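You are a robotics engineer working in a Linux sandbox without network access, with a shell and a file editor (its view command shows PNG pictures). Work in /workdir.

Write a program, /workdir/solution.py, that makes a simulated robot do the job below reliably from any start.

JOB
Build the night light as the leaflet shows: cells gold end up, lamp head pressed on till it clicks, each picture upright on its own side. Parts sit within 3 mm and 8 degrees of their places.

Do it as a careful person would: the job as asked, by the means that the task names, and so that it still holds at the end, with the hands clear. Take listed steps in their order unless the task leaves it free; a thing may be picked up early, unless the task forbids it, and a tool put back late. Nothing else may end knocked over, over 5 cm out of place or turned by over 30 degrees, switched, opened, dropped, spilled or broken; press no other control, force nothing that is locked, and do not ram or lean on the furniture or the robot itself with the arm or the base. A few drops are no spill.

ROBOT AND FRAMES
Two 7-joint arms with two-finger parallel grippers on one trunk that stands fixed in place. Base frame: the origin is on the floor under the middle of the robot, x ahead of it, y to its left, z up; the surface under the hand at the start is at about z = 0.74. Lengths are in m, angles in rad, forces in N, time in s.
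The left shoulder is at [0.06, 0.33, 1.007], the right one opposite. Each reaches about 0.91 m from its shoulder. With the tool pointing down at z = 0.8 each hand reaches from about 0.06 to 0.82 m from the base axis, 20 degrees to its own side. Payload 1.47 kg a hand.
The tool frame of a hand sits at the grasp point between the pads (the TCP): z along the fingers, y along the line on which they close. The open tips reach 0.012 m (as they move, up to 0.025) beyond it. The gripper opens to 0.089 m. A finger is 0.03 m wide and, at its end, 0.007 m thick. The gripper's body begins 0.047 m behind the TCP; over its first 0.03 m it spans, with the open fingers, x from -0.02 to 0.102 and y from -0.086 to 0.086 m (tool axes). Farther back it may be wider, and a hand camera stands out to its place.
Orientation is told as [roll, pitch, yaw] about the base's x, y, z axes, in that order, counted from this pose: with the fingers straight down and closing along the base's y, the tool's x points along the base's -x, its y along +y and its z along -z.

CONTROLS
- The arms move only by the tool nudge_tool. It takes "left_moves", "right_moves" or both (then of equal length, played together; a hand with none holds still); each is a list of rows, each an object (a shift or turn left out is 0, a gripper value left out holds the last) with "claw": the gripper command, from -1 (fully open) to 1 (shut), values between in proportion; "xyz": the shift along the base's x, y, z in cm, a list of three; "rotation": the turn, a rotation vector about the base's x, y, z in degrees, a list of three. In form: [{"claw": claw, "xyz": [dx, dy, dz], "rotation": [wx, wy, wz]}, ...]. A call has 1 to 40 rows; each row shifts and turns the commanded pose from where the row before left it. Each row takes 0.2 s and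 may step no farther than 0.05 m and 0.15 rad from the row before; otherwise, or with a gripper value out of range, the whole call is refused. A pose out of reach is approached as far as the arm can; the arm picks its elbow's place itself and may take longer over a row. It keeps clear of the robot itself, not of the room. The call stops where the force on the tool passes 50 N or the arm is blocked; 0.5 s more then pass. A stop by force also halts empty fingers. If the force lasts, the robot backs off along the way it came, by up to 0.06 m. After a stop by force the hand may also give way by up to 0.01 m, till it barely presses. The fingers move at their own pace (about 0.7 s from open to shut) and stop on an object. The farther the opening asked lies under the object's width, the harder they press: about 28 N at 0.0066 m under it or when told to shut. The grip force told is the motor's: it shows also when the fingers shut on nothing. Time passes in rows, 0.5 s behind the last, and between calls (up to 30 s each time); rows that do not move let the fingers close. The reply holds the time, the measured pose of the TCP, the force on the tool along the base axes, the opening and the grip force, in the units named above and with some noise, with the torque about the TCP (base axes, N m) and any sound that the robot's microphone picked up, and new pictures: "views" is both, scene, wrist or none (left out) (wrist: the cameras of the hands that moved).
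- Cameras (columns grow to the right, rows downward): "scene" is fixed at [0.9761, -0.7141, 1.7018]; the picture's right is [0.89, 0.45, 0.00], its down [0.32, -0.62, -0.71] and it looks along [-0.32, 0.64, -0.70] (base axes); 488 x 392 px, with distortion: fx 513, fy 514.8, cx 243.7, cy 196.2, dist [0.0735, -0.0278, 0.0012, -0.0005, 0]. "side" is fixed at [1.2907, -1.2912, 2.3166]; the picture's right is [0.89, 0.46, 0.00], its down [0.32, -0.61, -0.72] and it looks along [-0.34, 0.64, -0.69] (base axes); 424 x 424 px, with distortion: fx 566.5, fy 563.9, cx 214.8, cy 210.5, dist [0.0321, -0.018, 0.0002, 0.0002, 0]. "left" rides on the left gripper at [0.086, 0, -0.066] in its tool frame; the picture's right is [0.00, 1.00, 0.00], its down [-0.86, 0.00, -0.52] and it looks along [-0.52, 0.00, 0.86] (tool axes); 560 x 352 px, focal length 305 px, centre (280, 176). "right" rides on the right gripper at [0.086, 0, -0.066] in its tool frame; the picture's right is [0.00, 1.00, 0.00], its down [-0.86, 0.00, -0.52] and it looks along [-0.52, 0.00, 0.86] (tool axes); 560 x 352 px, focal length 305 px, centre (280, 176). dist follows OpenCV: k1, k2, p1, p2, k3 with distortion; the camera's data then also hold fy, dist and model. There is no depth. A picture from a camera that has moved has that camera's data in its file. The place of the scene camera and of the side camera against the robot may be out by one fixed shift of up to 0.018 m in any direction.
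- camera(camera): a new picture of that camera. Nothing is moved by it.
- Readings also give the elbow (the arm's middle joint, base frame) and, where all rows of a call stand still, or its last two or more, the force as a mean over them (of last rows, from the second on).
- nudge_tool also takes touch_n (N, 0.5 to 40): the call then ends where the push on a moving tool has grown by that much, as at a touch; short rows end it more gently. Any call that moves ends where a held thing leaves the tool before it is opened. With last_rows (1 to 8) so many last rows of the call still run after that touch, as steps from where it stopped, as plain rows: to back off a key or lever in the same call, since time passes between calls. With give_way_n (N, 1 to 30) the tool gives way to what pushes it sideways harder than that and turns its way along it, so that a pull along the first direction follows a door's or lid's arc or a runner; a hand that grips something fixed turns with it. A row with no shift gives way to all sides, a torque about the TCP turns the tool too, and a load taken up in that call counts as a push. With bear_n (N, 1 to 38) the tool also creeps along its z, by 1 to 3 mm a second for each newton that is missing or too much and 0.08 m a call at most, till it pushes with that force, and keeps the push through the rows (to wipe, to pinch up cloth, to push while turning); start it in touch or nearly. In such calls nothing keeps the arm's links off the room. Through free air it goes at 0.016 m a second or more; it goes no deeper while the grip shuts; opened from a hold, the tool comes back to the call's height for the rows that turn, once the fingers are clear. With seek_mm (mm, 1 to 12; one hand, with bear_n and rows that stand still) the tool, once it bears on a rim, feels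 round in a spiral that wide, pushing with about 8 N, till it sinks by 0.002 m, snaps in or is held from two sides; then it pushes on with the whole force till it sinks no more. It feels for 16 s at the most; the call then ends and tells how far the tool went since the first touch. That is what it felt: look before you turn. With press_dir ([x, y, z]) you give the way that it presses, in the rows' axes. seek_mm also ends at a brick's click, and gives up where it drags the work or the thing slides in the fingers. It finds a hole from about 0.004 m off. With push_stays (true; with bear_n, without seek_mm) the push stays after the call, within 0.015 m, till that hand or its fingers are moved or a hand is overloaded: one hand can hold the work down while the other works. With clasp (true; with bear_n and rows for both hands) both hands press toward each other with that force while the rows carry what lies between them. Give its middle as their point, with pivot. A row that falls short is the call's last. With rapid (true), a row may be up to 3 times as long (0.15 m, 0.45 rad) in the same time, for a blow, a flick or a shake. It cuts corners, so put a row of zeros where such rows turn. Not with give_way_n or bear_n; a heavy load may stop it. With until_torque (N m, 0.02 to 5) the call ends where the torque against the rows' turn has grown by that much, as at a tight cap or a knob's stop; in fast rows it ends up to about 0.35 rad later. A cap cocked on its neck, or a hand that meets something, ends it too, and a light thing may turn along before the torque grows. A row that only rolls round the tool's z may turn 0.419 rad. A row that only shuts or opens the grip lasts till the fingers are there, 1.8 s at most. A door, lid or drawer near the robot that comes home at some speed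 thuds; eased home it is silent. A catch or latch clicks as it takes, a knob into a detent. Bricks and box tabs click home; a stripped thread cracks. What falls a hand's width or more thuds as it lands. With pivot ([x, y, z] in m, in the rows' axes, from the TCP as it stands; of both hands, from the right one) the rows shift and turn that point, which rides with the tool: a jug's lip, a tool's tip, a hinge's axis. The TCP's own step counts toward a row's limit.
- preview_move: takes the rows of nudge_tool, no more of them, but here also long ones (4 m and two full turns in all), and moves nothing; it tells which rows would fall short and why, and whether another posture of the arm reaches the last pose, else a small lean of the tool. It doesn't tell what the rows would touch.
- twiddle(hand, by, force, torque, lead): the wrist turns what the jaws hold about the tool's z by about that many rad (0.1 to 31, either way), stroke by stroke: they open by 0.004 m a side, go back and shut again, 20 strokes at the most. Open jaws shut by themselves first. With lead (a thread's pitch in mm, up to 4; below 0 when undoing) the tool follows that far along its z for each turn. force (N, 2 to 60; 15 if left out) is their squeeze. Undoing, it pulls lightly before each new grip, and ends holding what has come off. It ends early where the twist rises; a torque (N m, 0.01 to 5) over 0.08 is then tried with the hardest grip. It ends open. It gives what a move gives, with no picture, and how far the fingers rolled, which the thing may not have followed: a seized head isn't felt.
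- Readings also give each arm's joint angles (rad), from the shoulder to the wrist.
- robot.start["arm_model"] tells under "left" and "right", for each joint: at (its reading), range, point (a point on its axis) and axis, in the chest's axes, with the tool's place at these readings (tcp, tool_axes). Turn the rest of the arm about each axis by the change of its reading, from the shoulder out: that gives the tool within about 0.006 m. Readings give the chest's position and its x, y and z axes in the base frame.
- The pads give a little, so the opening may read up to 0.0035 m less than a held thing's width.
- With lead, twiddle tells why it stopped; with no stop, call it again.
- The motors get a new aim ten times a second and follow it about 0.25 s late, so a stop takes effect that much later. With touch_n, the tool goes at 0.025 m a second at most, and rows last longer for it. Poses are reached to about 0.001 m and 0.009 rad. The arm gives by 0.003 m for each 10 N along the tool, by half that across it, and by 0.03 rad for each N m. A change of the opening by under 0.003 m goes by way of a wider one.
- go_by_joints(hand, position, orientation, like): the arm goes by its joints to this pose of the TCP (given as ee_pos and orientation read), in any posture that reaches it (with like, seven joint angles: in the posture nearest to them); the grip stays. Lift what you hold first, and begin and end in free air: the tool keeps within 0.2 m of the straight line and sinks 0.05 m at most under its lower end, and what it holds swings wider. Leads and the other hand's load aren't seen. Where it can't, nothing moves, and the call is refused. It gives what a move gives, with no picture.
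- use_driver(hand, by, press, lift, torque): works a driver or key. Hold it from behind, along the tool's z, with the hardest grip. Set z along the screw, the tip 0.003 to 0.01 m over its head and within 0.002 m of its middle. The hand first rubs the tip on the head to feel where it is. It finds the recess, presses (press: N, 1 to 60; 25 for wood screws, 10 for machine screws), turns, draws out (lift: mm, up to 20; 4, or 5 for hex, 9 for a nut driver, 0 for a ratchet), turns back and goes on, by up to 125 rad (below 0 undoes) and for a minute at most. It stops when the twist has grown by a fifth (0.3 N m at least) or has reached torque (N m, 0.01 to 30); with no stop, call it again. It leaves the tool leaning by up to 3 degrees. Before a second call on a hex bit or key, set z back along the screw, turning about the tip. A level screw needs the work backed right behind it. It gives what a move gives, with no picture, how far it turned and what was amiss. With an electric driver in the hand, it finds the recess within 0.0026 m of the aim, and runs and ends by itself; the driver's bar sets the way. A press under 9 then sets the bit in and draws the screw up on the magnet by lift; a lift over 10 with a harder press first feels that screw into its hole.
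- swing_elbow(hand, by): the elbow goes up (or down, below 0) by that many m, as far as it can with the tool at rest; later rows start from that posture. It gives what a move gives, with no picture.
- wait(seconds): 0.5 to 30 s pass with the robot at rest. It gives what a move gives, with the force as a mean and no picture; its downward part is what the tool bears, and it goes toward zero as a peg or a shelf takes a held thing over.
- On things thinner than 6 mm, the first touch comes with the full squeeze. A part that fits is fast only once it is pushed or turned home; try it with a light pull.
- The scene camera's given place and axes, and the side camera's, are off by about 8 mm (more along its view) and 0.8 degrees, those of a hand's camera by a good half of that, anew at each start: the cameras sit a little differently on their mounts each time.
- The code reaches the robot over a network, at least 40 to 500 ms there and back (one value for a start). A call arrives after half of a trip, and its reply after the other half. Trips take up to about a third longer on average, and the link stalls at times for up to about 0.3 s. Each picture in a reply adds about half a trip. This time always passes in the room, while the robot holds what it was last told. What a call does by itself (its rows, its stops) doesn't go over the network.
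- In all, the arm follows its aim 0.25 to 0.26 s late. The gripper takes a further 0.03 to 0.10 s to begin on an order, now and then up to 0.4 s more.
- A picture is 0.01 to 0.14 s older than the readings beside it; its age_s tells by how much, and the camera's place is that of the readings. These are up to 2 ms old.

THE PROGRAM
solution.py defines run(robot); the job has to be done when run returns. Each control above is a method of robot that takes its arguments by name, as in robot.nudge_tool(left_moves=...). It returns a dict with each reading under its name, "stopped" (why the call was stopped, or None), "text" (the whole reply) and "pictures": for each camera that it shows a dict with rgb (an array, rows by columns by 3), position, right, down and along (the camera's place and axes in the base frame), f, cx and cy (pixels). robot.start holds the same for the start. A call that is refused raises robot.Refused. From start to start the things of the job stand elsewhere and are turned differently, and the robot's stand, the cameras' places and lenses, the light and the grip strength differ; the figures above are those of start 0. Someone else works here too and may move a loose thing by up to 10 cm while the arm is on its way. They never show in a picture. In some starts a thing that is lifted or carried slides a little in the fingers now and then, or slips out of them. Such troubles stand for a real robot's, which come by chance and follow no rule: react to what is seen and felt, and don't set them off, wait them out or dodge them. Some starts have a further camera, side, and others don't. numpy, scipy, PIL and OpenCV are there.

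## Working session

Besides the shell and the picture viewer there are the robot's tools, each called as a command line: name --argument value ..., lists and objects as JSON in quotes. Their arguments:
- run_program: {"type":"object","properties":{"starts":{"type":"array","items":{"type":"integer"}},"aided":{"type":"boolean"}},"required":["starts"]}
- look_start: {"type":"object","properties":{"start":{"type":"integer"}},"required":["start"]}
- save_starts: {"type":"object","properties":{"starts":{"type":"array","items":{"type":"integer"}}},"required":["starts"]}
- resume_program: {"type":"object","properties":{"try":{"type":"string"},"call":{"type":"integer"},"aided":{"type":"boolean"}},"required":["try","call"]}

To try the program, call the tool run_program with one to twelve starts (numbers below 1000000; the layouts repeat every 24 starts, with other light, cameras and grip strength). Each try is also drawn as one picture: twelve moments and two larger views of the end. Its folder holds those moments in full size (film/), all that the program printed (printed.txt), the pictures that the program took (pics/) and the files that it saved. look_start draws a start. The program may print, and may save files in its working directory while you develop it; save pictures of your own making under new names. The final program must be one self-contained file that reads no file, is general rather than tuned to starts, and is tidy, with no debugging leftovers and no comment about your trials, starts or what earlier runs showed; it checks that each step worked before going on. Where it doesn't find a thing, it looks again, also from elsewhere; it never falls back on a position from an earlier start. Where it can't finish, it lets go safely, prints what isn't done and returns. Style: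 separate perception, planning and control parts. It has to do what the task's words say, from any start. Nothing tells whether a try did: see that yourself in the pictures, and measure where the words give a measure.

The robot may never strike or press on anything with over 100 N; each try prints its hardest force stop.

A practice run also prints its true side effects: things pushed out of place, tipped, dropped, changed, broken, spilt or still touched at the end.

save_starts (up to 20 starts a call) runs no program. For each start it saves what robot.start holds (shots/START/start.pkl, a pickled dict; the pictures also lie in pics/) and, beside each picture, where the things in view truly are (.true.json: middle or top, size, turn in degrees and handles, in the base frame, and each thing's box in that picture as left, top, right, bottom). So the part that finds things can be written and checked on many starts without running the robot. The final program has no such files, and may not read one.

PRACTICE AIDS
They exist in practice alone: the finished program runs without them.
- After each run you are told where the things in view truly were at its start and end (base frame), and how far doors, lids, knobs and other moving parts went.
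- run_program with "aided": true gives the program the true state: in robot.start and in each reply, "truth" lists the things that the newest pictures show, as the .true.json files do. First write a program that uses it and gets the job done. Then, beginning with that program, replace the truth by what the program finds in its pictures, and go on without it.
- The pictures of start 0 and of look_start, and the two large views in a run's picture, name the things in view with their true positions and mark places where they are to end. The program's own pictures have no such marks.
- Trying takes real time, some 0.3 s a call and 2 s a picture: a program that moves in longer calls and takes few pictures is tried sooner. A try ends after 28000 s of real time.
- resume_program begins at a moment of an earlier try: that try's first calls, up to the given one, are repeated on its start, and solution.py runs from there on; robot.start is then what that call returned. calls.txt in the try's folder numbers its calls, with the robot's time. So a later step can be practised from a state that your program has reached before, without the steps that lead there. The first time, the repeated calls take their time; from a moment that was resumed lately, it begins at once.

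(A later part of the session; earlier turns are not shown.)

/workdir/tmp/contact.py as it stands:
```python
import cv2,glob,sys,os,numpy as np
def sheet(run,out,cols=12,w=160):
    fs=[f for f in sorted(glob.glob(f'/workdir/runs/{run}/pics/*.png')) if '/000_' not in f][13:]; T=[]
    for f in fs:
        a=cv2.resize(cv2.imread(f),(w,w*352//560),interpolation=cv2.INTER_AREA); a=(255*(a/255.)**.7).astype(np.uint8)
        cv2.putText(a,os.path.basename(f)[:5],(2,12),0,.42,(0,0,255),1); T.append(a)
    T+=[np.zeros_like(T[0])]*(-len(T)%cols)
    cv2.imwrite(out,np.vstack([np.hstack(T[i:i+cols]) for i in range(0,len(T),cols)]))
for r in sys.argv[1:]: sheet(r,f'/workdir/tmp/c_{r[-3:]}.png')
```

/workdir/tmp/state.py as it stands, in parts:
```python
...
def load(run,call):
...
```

View /workdir/tmp/c_242.png

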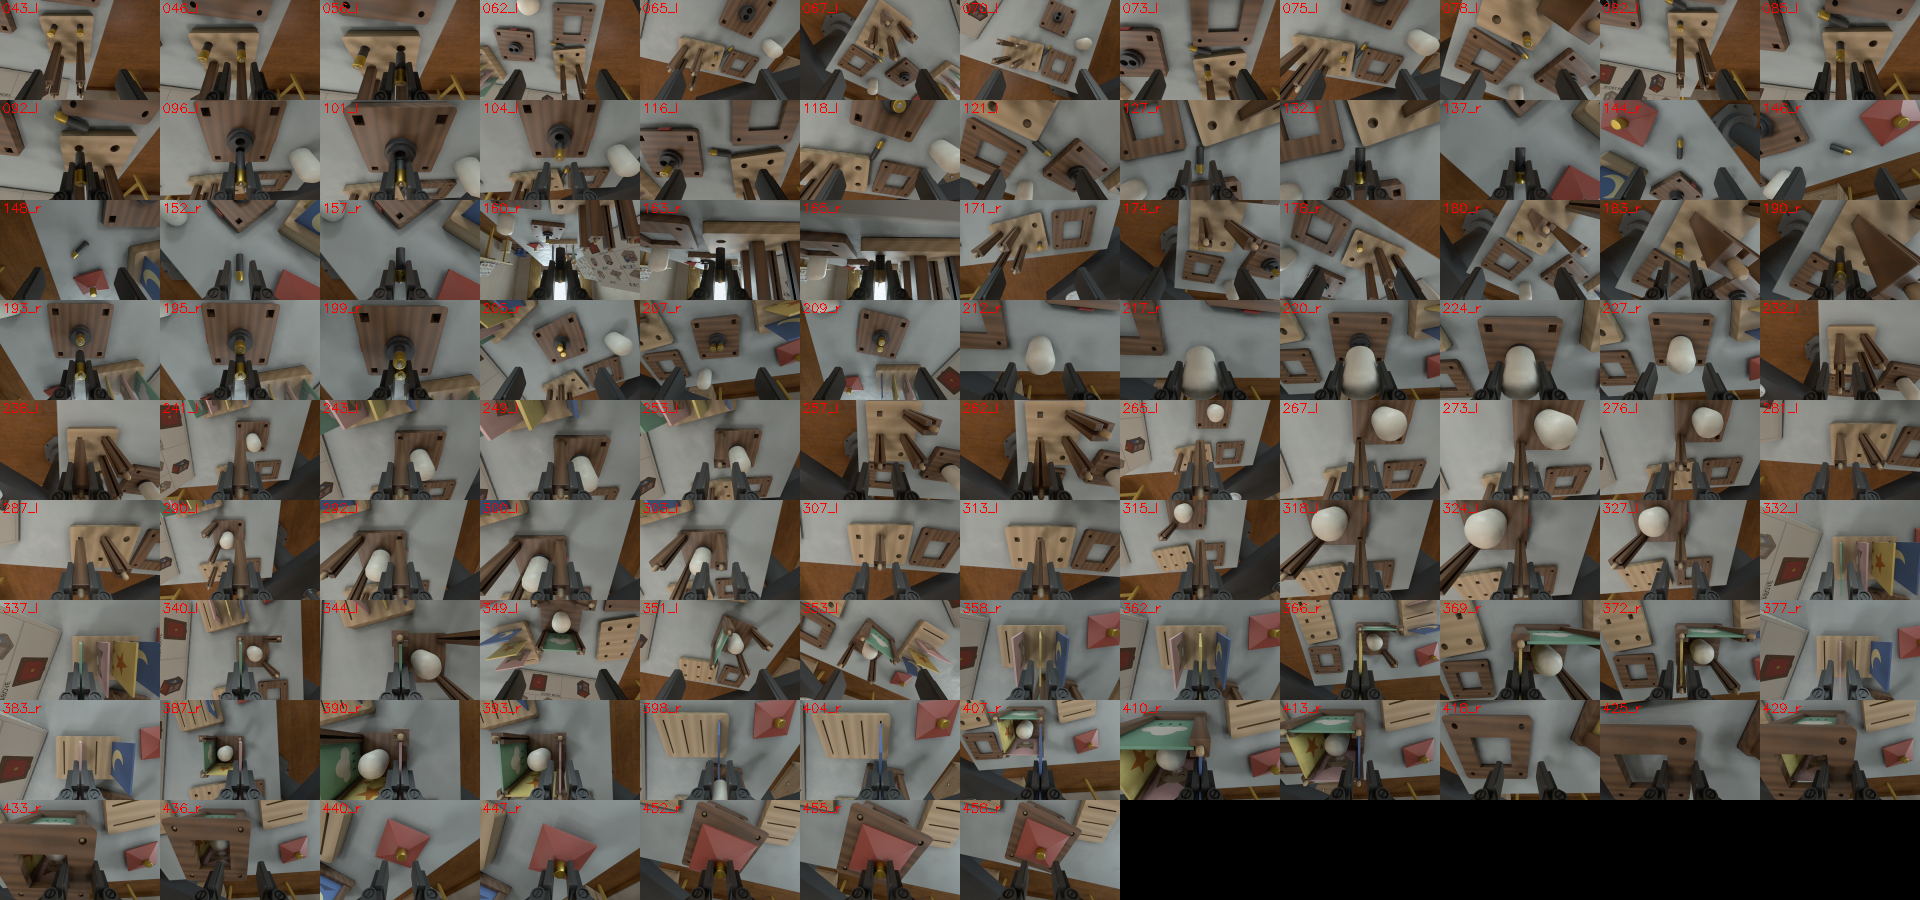

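View /workdir/tmp/c_239.png

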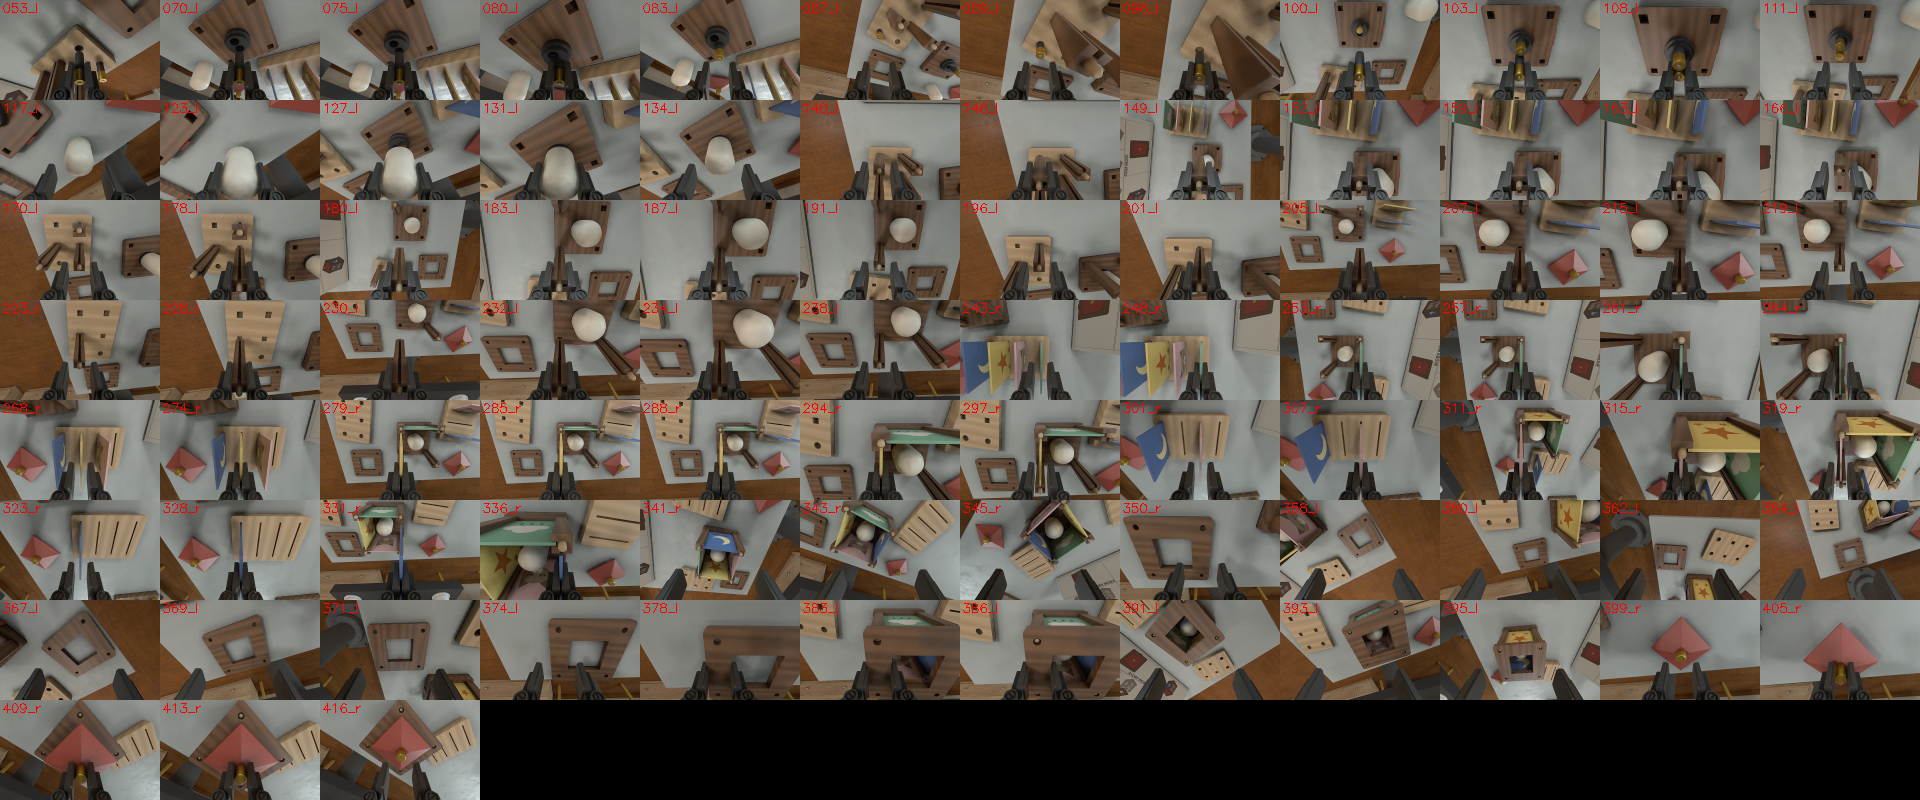

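View /workdir/tmp/c_235.png

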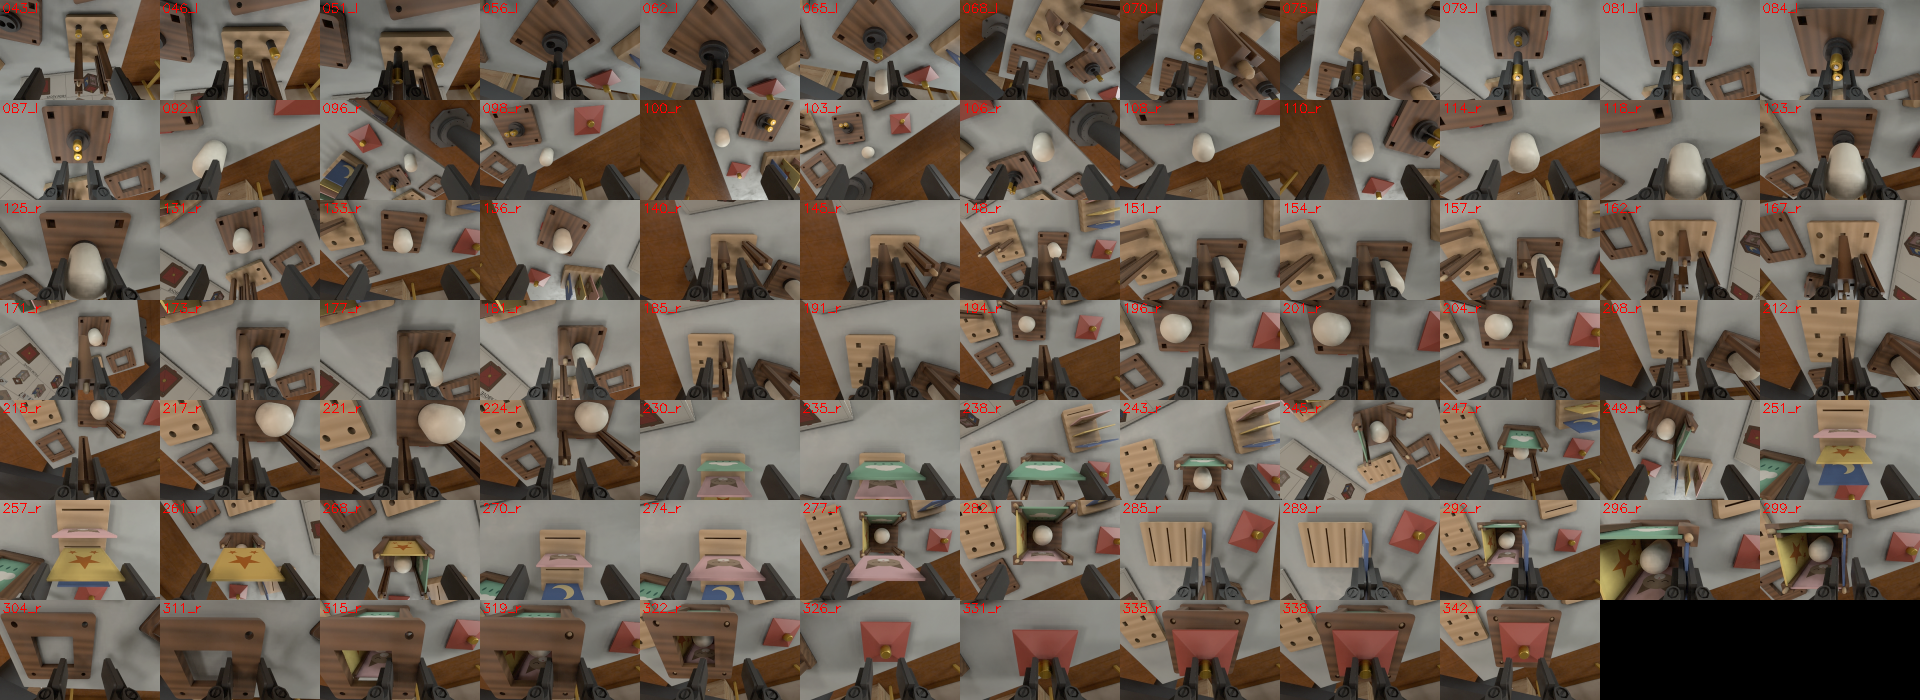

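```bash
cd /workdir; python3 - <<'EOF'
import glob,os,json,numpy as np
for d in sorted(glob.glob('runs/029_start*')+glob.glob('runs/030_start*')):
    fs=[f for f in sorted(glob.glob(d+'/pics/*.json')) if '/000_' not in f]
    n=[int(os.path.basename(f)[:3]) for f in fs]; J=[json.load(open(f)) for f in fs]
    down=[k for k,j in enumerate(J) if j['along'][2]<-0.999 and j['position'][2]>1.10]
    print(d[-3:],'overhead search pictures after the survey:',[n[k] for k in down if k>12])
EOF
python3 tmp/unused.py; grep -n -i -E "truth|open\(|pickle|start ?[0-9]|# dev|log\(\"|show\(|trial run|earlier run|TODO" solution.py; grep -n "print(" solution.py; python3 -m py_compile solution.py && wc -l solution.py
```

```text
222 overhead search pictures after the survey: []
223 overhead search pictures after the survey: []
224 overhead search pictures after the survey: []
225 overhead search pictures after the survey: []
226 overhead search pictures after the survey: []
227 overhead search pictures after the survey: []
228 overhead search pictures after the survey: []
229 overhead search pictures after the survey: []
230 overhead search pictures after the survey: []
231 overhead search pictures after the survey: []
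232 overhead search pictures after the survey: []
233 overhead search pictures after the survey: []
234 overhead search pictures after the survey: []
235 overhead search pictures after the survey: [103]
236 overhead search pictures after the survey: [224, 333]
237 overhead search pictures after the survey: []
238 overhead search pictures after the survey: []
239 overhead search pictures after the survey: [364]
240 overhead search pictures after the survey: []
241 overhead search pictures after the survey: []
242 overhead search pictures after the survey: [70]
243 overhead search pictures after the survey: []
244 overhead search pictures after the survey: []
245 overhead search pictures after the survey: []
long lines 0
2447:        print(f"Stopped: {trouble}")
2450:    print("Not fitted: " + ", ".join(missing) if missing else "The night light is built.")
2450 solution.py
```

```bash
cd /workdir && cmp solution.py tmp/clean_v9.py && echo same && wc -l solution.py && python3 -m py_compile solution.py && echo compiles && grep -nE "open\(|pickle|truth|imwrite|np\.load|np\.save" solution.py | head; python3 tmp/contact.py 030_start236; ls -la tmp/c_236.png
```

```text
same
2450 solution.py
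compiles
-rw-r--r-- 1 agent agent 1992106 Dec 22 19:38 tmp/c_236.png
```

View /workdir/tmp/c_236.png

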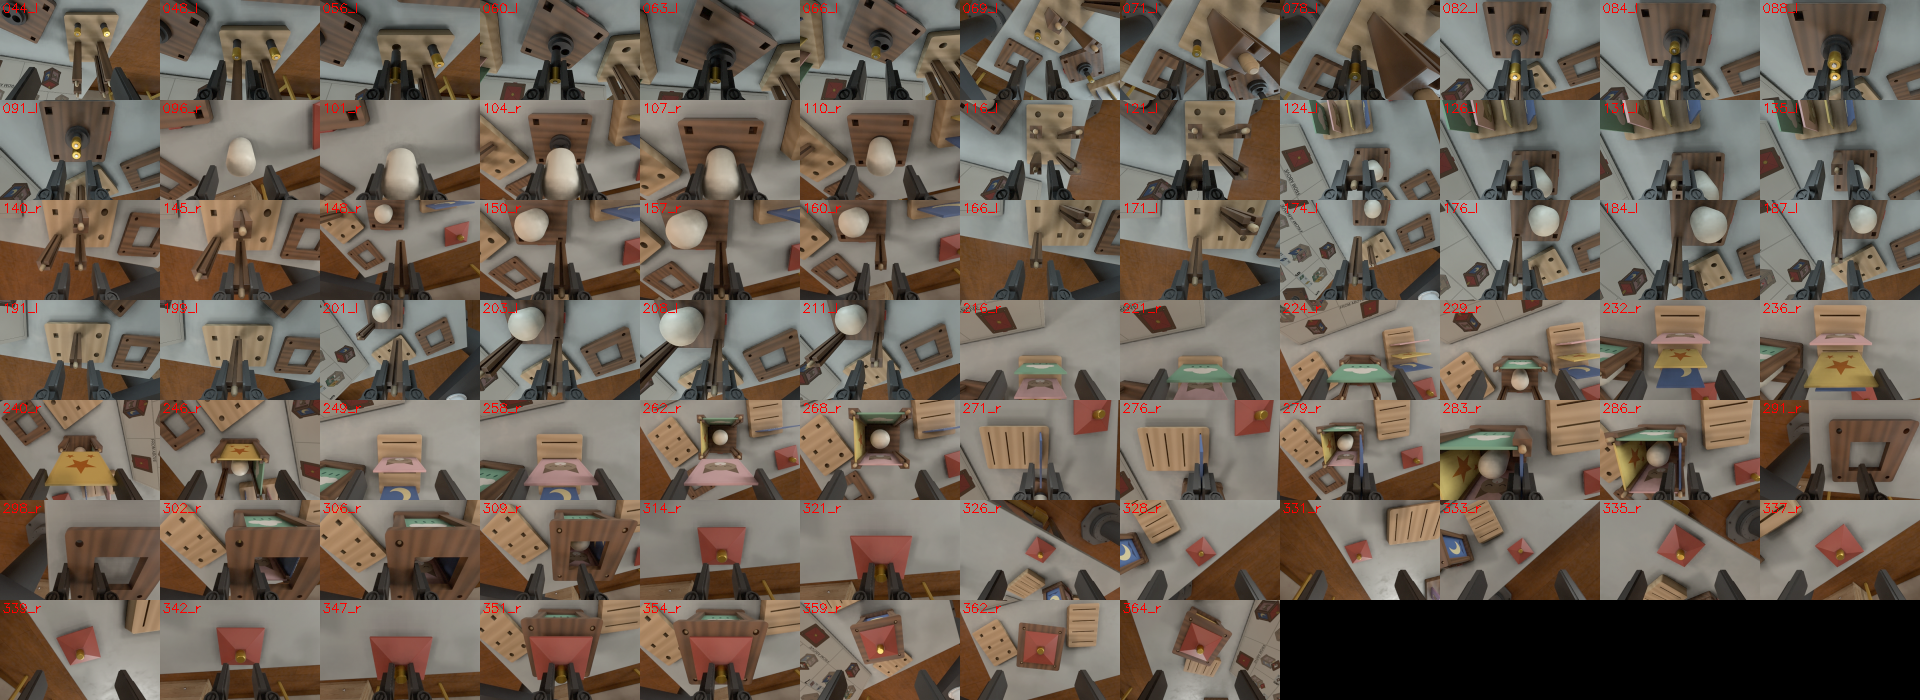

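```bash
cd /workdir && d=$(ls -d */*030_start236* 030_start236* 2>/dev/null | head -1); echo $d; ls $d; cat $d/printed.txt | tail -30; ls $d/pics | grep png | tr '\n' ' '; sed -n 205,240p $d/calls.txt | cut -c1-200; echo ...; sed -n 320,345p $d/calls.txt | cut -c1-200
```

```text
runs/030_start236
calls.txt
film
film.png
pics
printed.txt
solution.py
The night light is built.
000_left.png 000_right.png 000_scene.png 000_side.png 006_left.png 009_left.png 013_right.png 015_right.png 018_right.png 020_right.png 023_right.png 027_left.png 030_left.png 032_left.png 036_left.png 038_left.png 041_left.png 044_left.png 048_left.png 056_left.png 060_left.png 063_left.png 066_left.png 069_left.png 071_left.png 078_left.png 082_left.png 084_left.png 088_left.png 091_left.png 096_right.png 101_right.png 104_right.png 107_right.png 110_right.png 116_left.png 121_left.png 124_left.png 126_left.png 131_left.png 135_left.png 140_right.png 145_right.png 148_right.png 150_right.png 157_right.png 160_right.png 166_left.png 171_left.png 174_left.png 176_left.png 184_left.png 187_left.png 191_left.png 199_left.png 201_left.png 203_left.png 208_left.png 211_left.png 216_right.png 221_right.png 224_right.png 229_right.png 232_right.png 236_right.png 240_right.png 246_right.png 249_right.png 258_right.png 262_right.png 268_right.png 271_right.png 276_right.png 279_right.png 283_right.png 286_right.png 291_right.png 298_right.png 302_right.png 306_right.png 309_right.png 314_right.png 321_right.png 326_right.png 328_right.png 331_right.png 333_right.png 335_right.png 337_right.png 339_right.png 342_right.png 347_right.png 351_right.png 354_right.png 359_right.png 362_right.png 364_right.png 205 429.6 s nudge_tool
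206 431.0 s nudge_tool
207 439.4 s nudge_tool
208 440.6 s nudge_tool
209 442.7 s nudge_tool
210 443.7 s nudge_tool
211 446.7 s go_by_joints
212 448.5 s nudge_tool
213 450.2 s nudge_tool
214 451.5 s nudge_tool
215 452.6 s nudge_tool
216 455.2 s nudge_tool
217 456.3 s nudge_tool
218 457.3 s nudge_tool
219 459.1 s nudge_tool
220 461.3 s nudge_tool
221 462.4 s nudge_tool
222 465.6 s nudge_tool
223 468.6 s go_by_joints
224 469.9 s nudge_tool
225 471.0 s nudge_tool
226 472.8 s nudge_tool
227 481.1 s nudge_tool
228 482.4 s nudge_tool
229 484.4 s nudge_tool
230 485.4 s nudge_tool
231 488.4 s go_by_joints
232 490.0 s nudge_tool
233 491.1 s nudge_tool
234 492.3 s nudge_tool
235 495.1 s nudge_tool
236 496.4 s nudge_tool
237 498.6 s nudge_tool
238 499.7 s nudge_tool
239 501.5 s nudge_tool
240 504.1 s go_by_joints
...
320 666.4 s nudge_tool
321 670.2 s go_by_joints
```

```bash
cd /workdir && python3 - <<'E'
import cv2, json, numpy as np
d='runs/030_start236/pics/'
ims=[]
for n in ['314','321','326','342','347','362']:
    im=cv2.imread(d+n+'_right.png')
    j=json.load(open(d+n+'_right.json'))
    print(n, np.round(j.get('position'),3), np.round(j.get('along'),2))
    cv2.putText(im,n,(8,26),0,0.9,(0,0,255),2)
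    ims.append(im)
cv2.imwrite('tmp/roof236.png',np.vstack([np.hstack(ims[:3]),np.hstack(ims[3:])]))
E
tail -8 runs/030_start236/calls.txt
```

```text
314 [ 0.733 -0.24   0.902] [-0.41 -0.32 -0.85]
321 [ 0.736 -0.241  0.883] [-0.41 -0.32 -0.86]
326 [ 0.619 -0.463  1.03 ] [ 0.14  0.5  -0.85]
342 [ 0.731 -0.241  0.902] [-0.4  -0.34 -0.85]
347 [ 0.731 -0.241  0.881] [-0.4  -0.34 -0.85]
362 [0.681 0.002 1.113] [-0.17 -0.09 -0.98]
314 655.1 s go_by_joints
315 656.5 s nudge_tool
316 657.6 s nudge_tool
317 661.0 s go_by_joints
318 662.0 s nudge_tool
319 665.3 s go_by_joints
320 666.4 s nudge_tool
321 670.2 s go_by_joints
```

View /workdir/runs/030_start236/film.png

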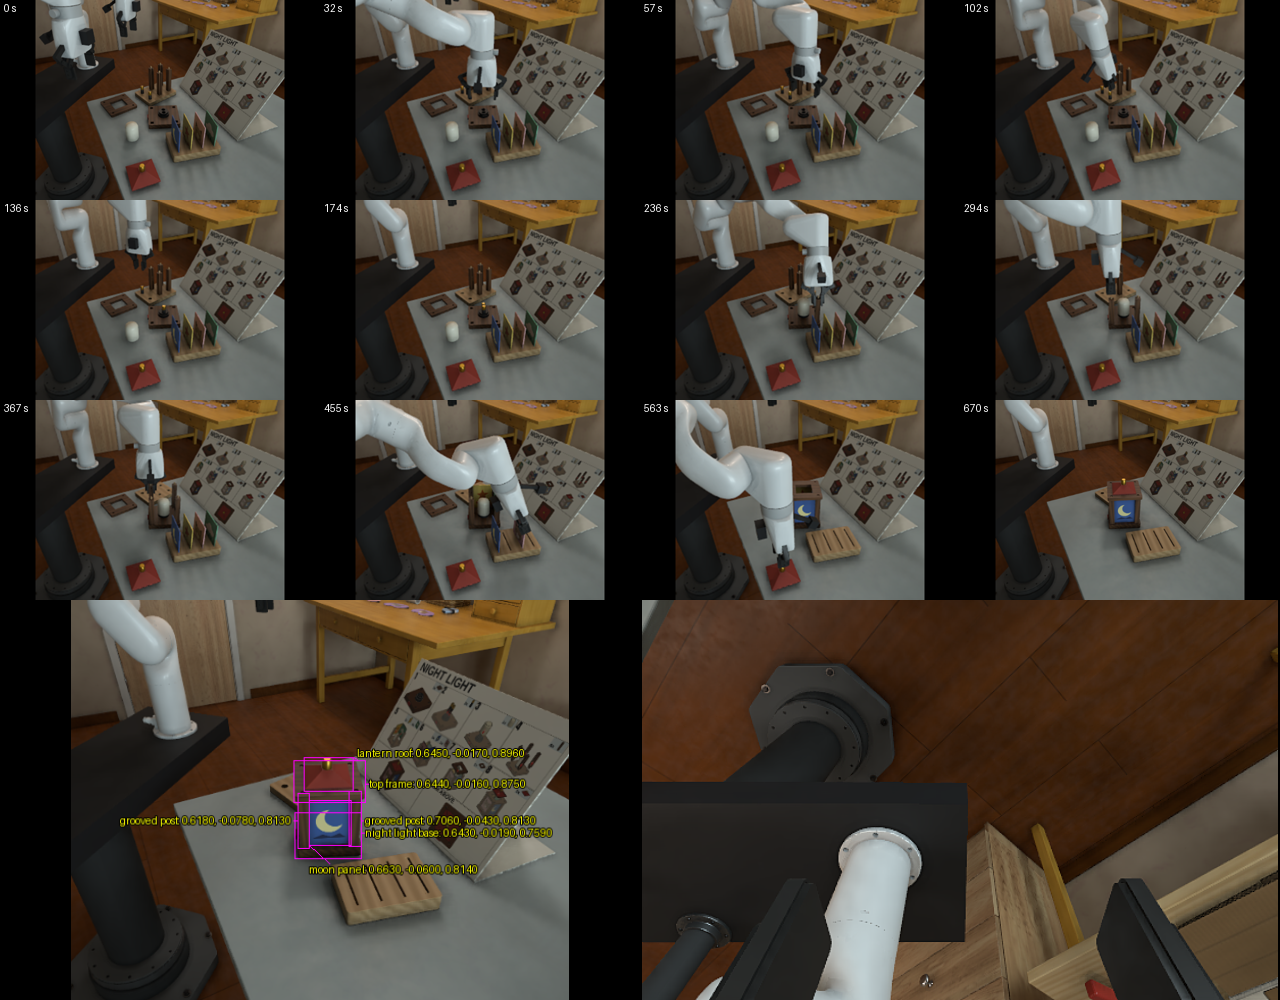

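View /workdir/tmp/roof236.png

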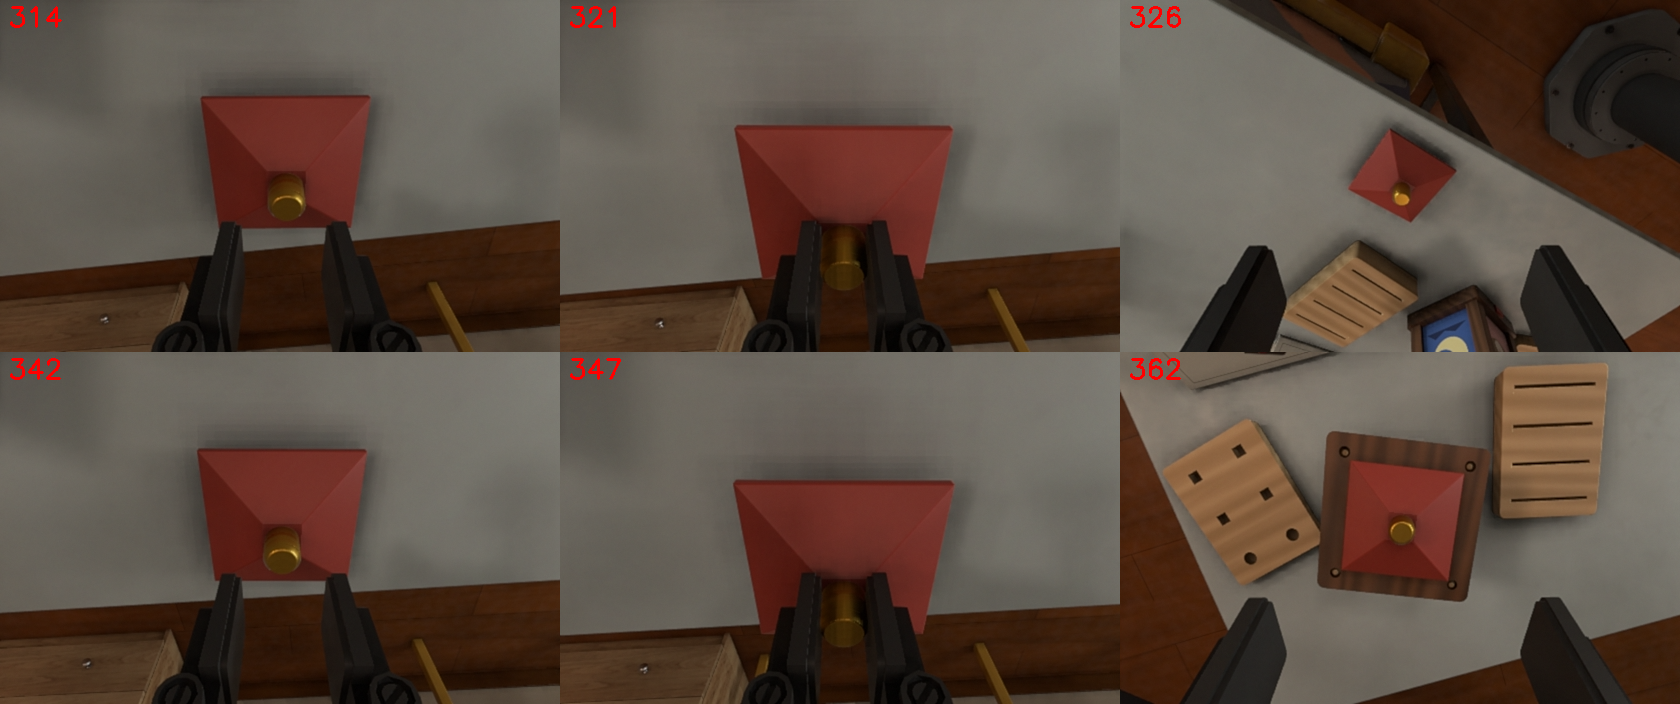

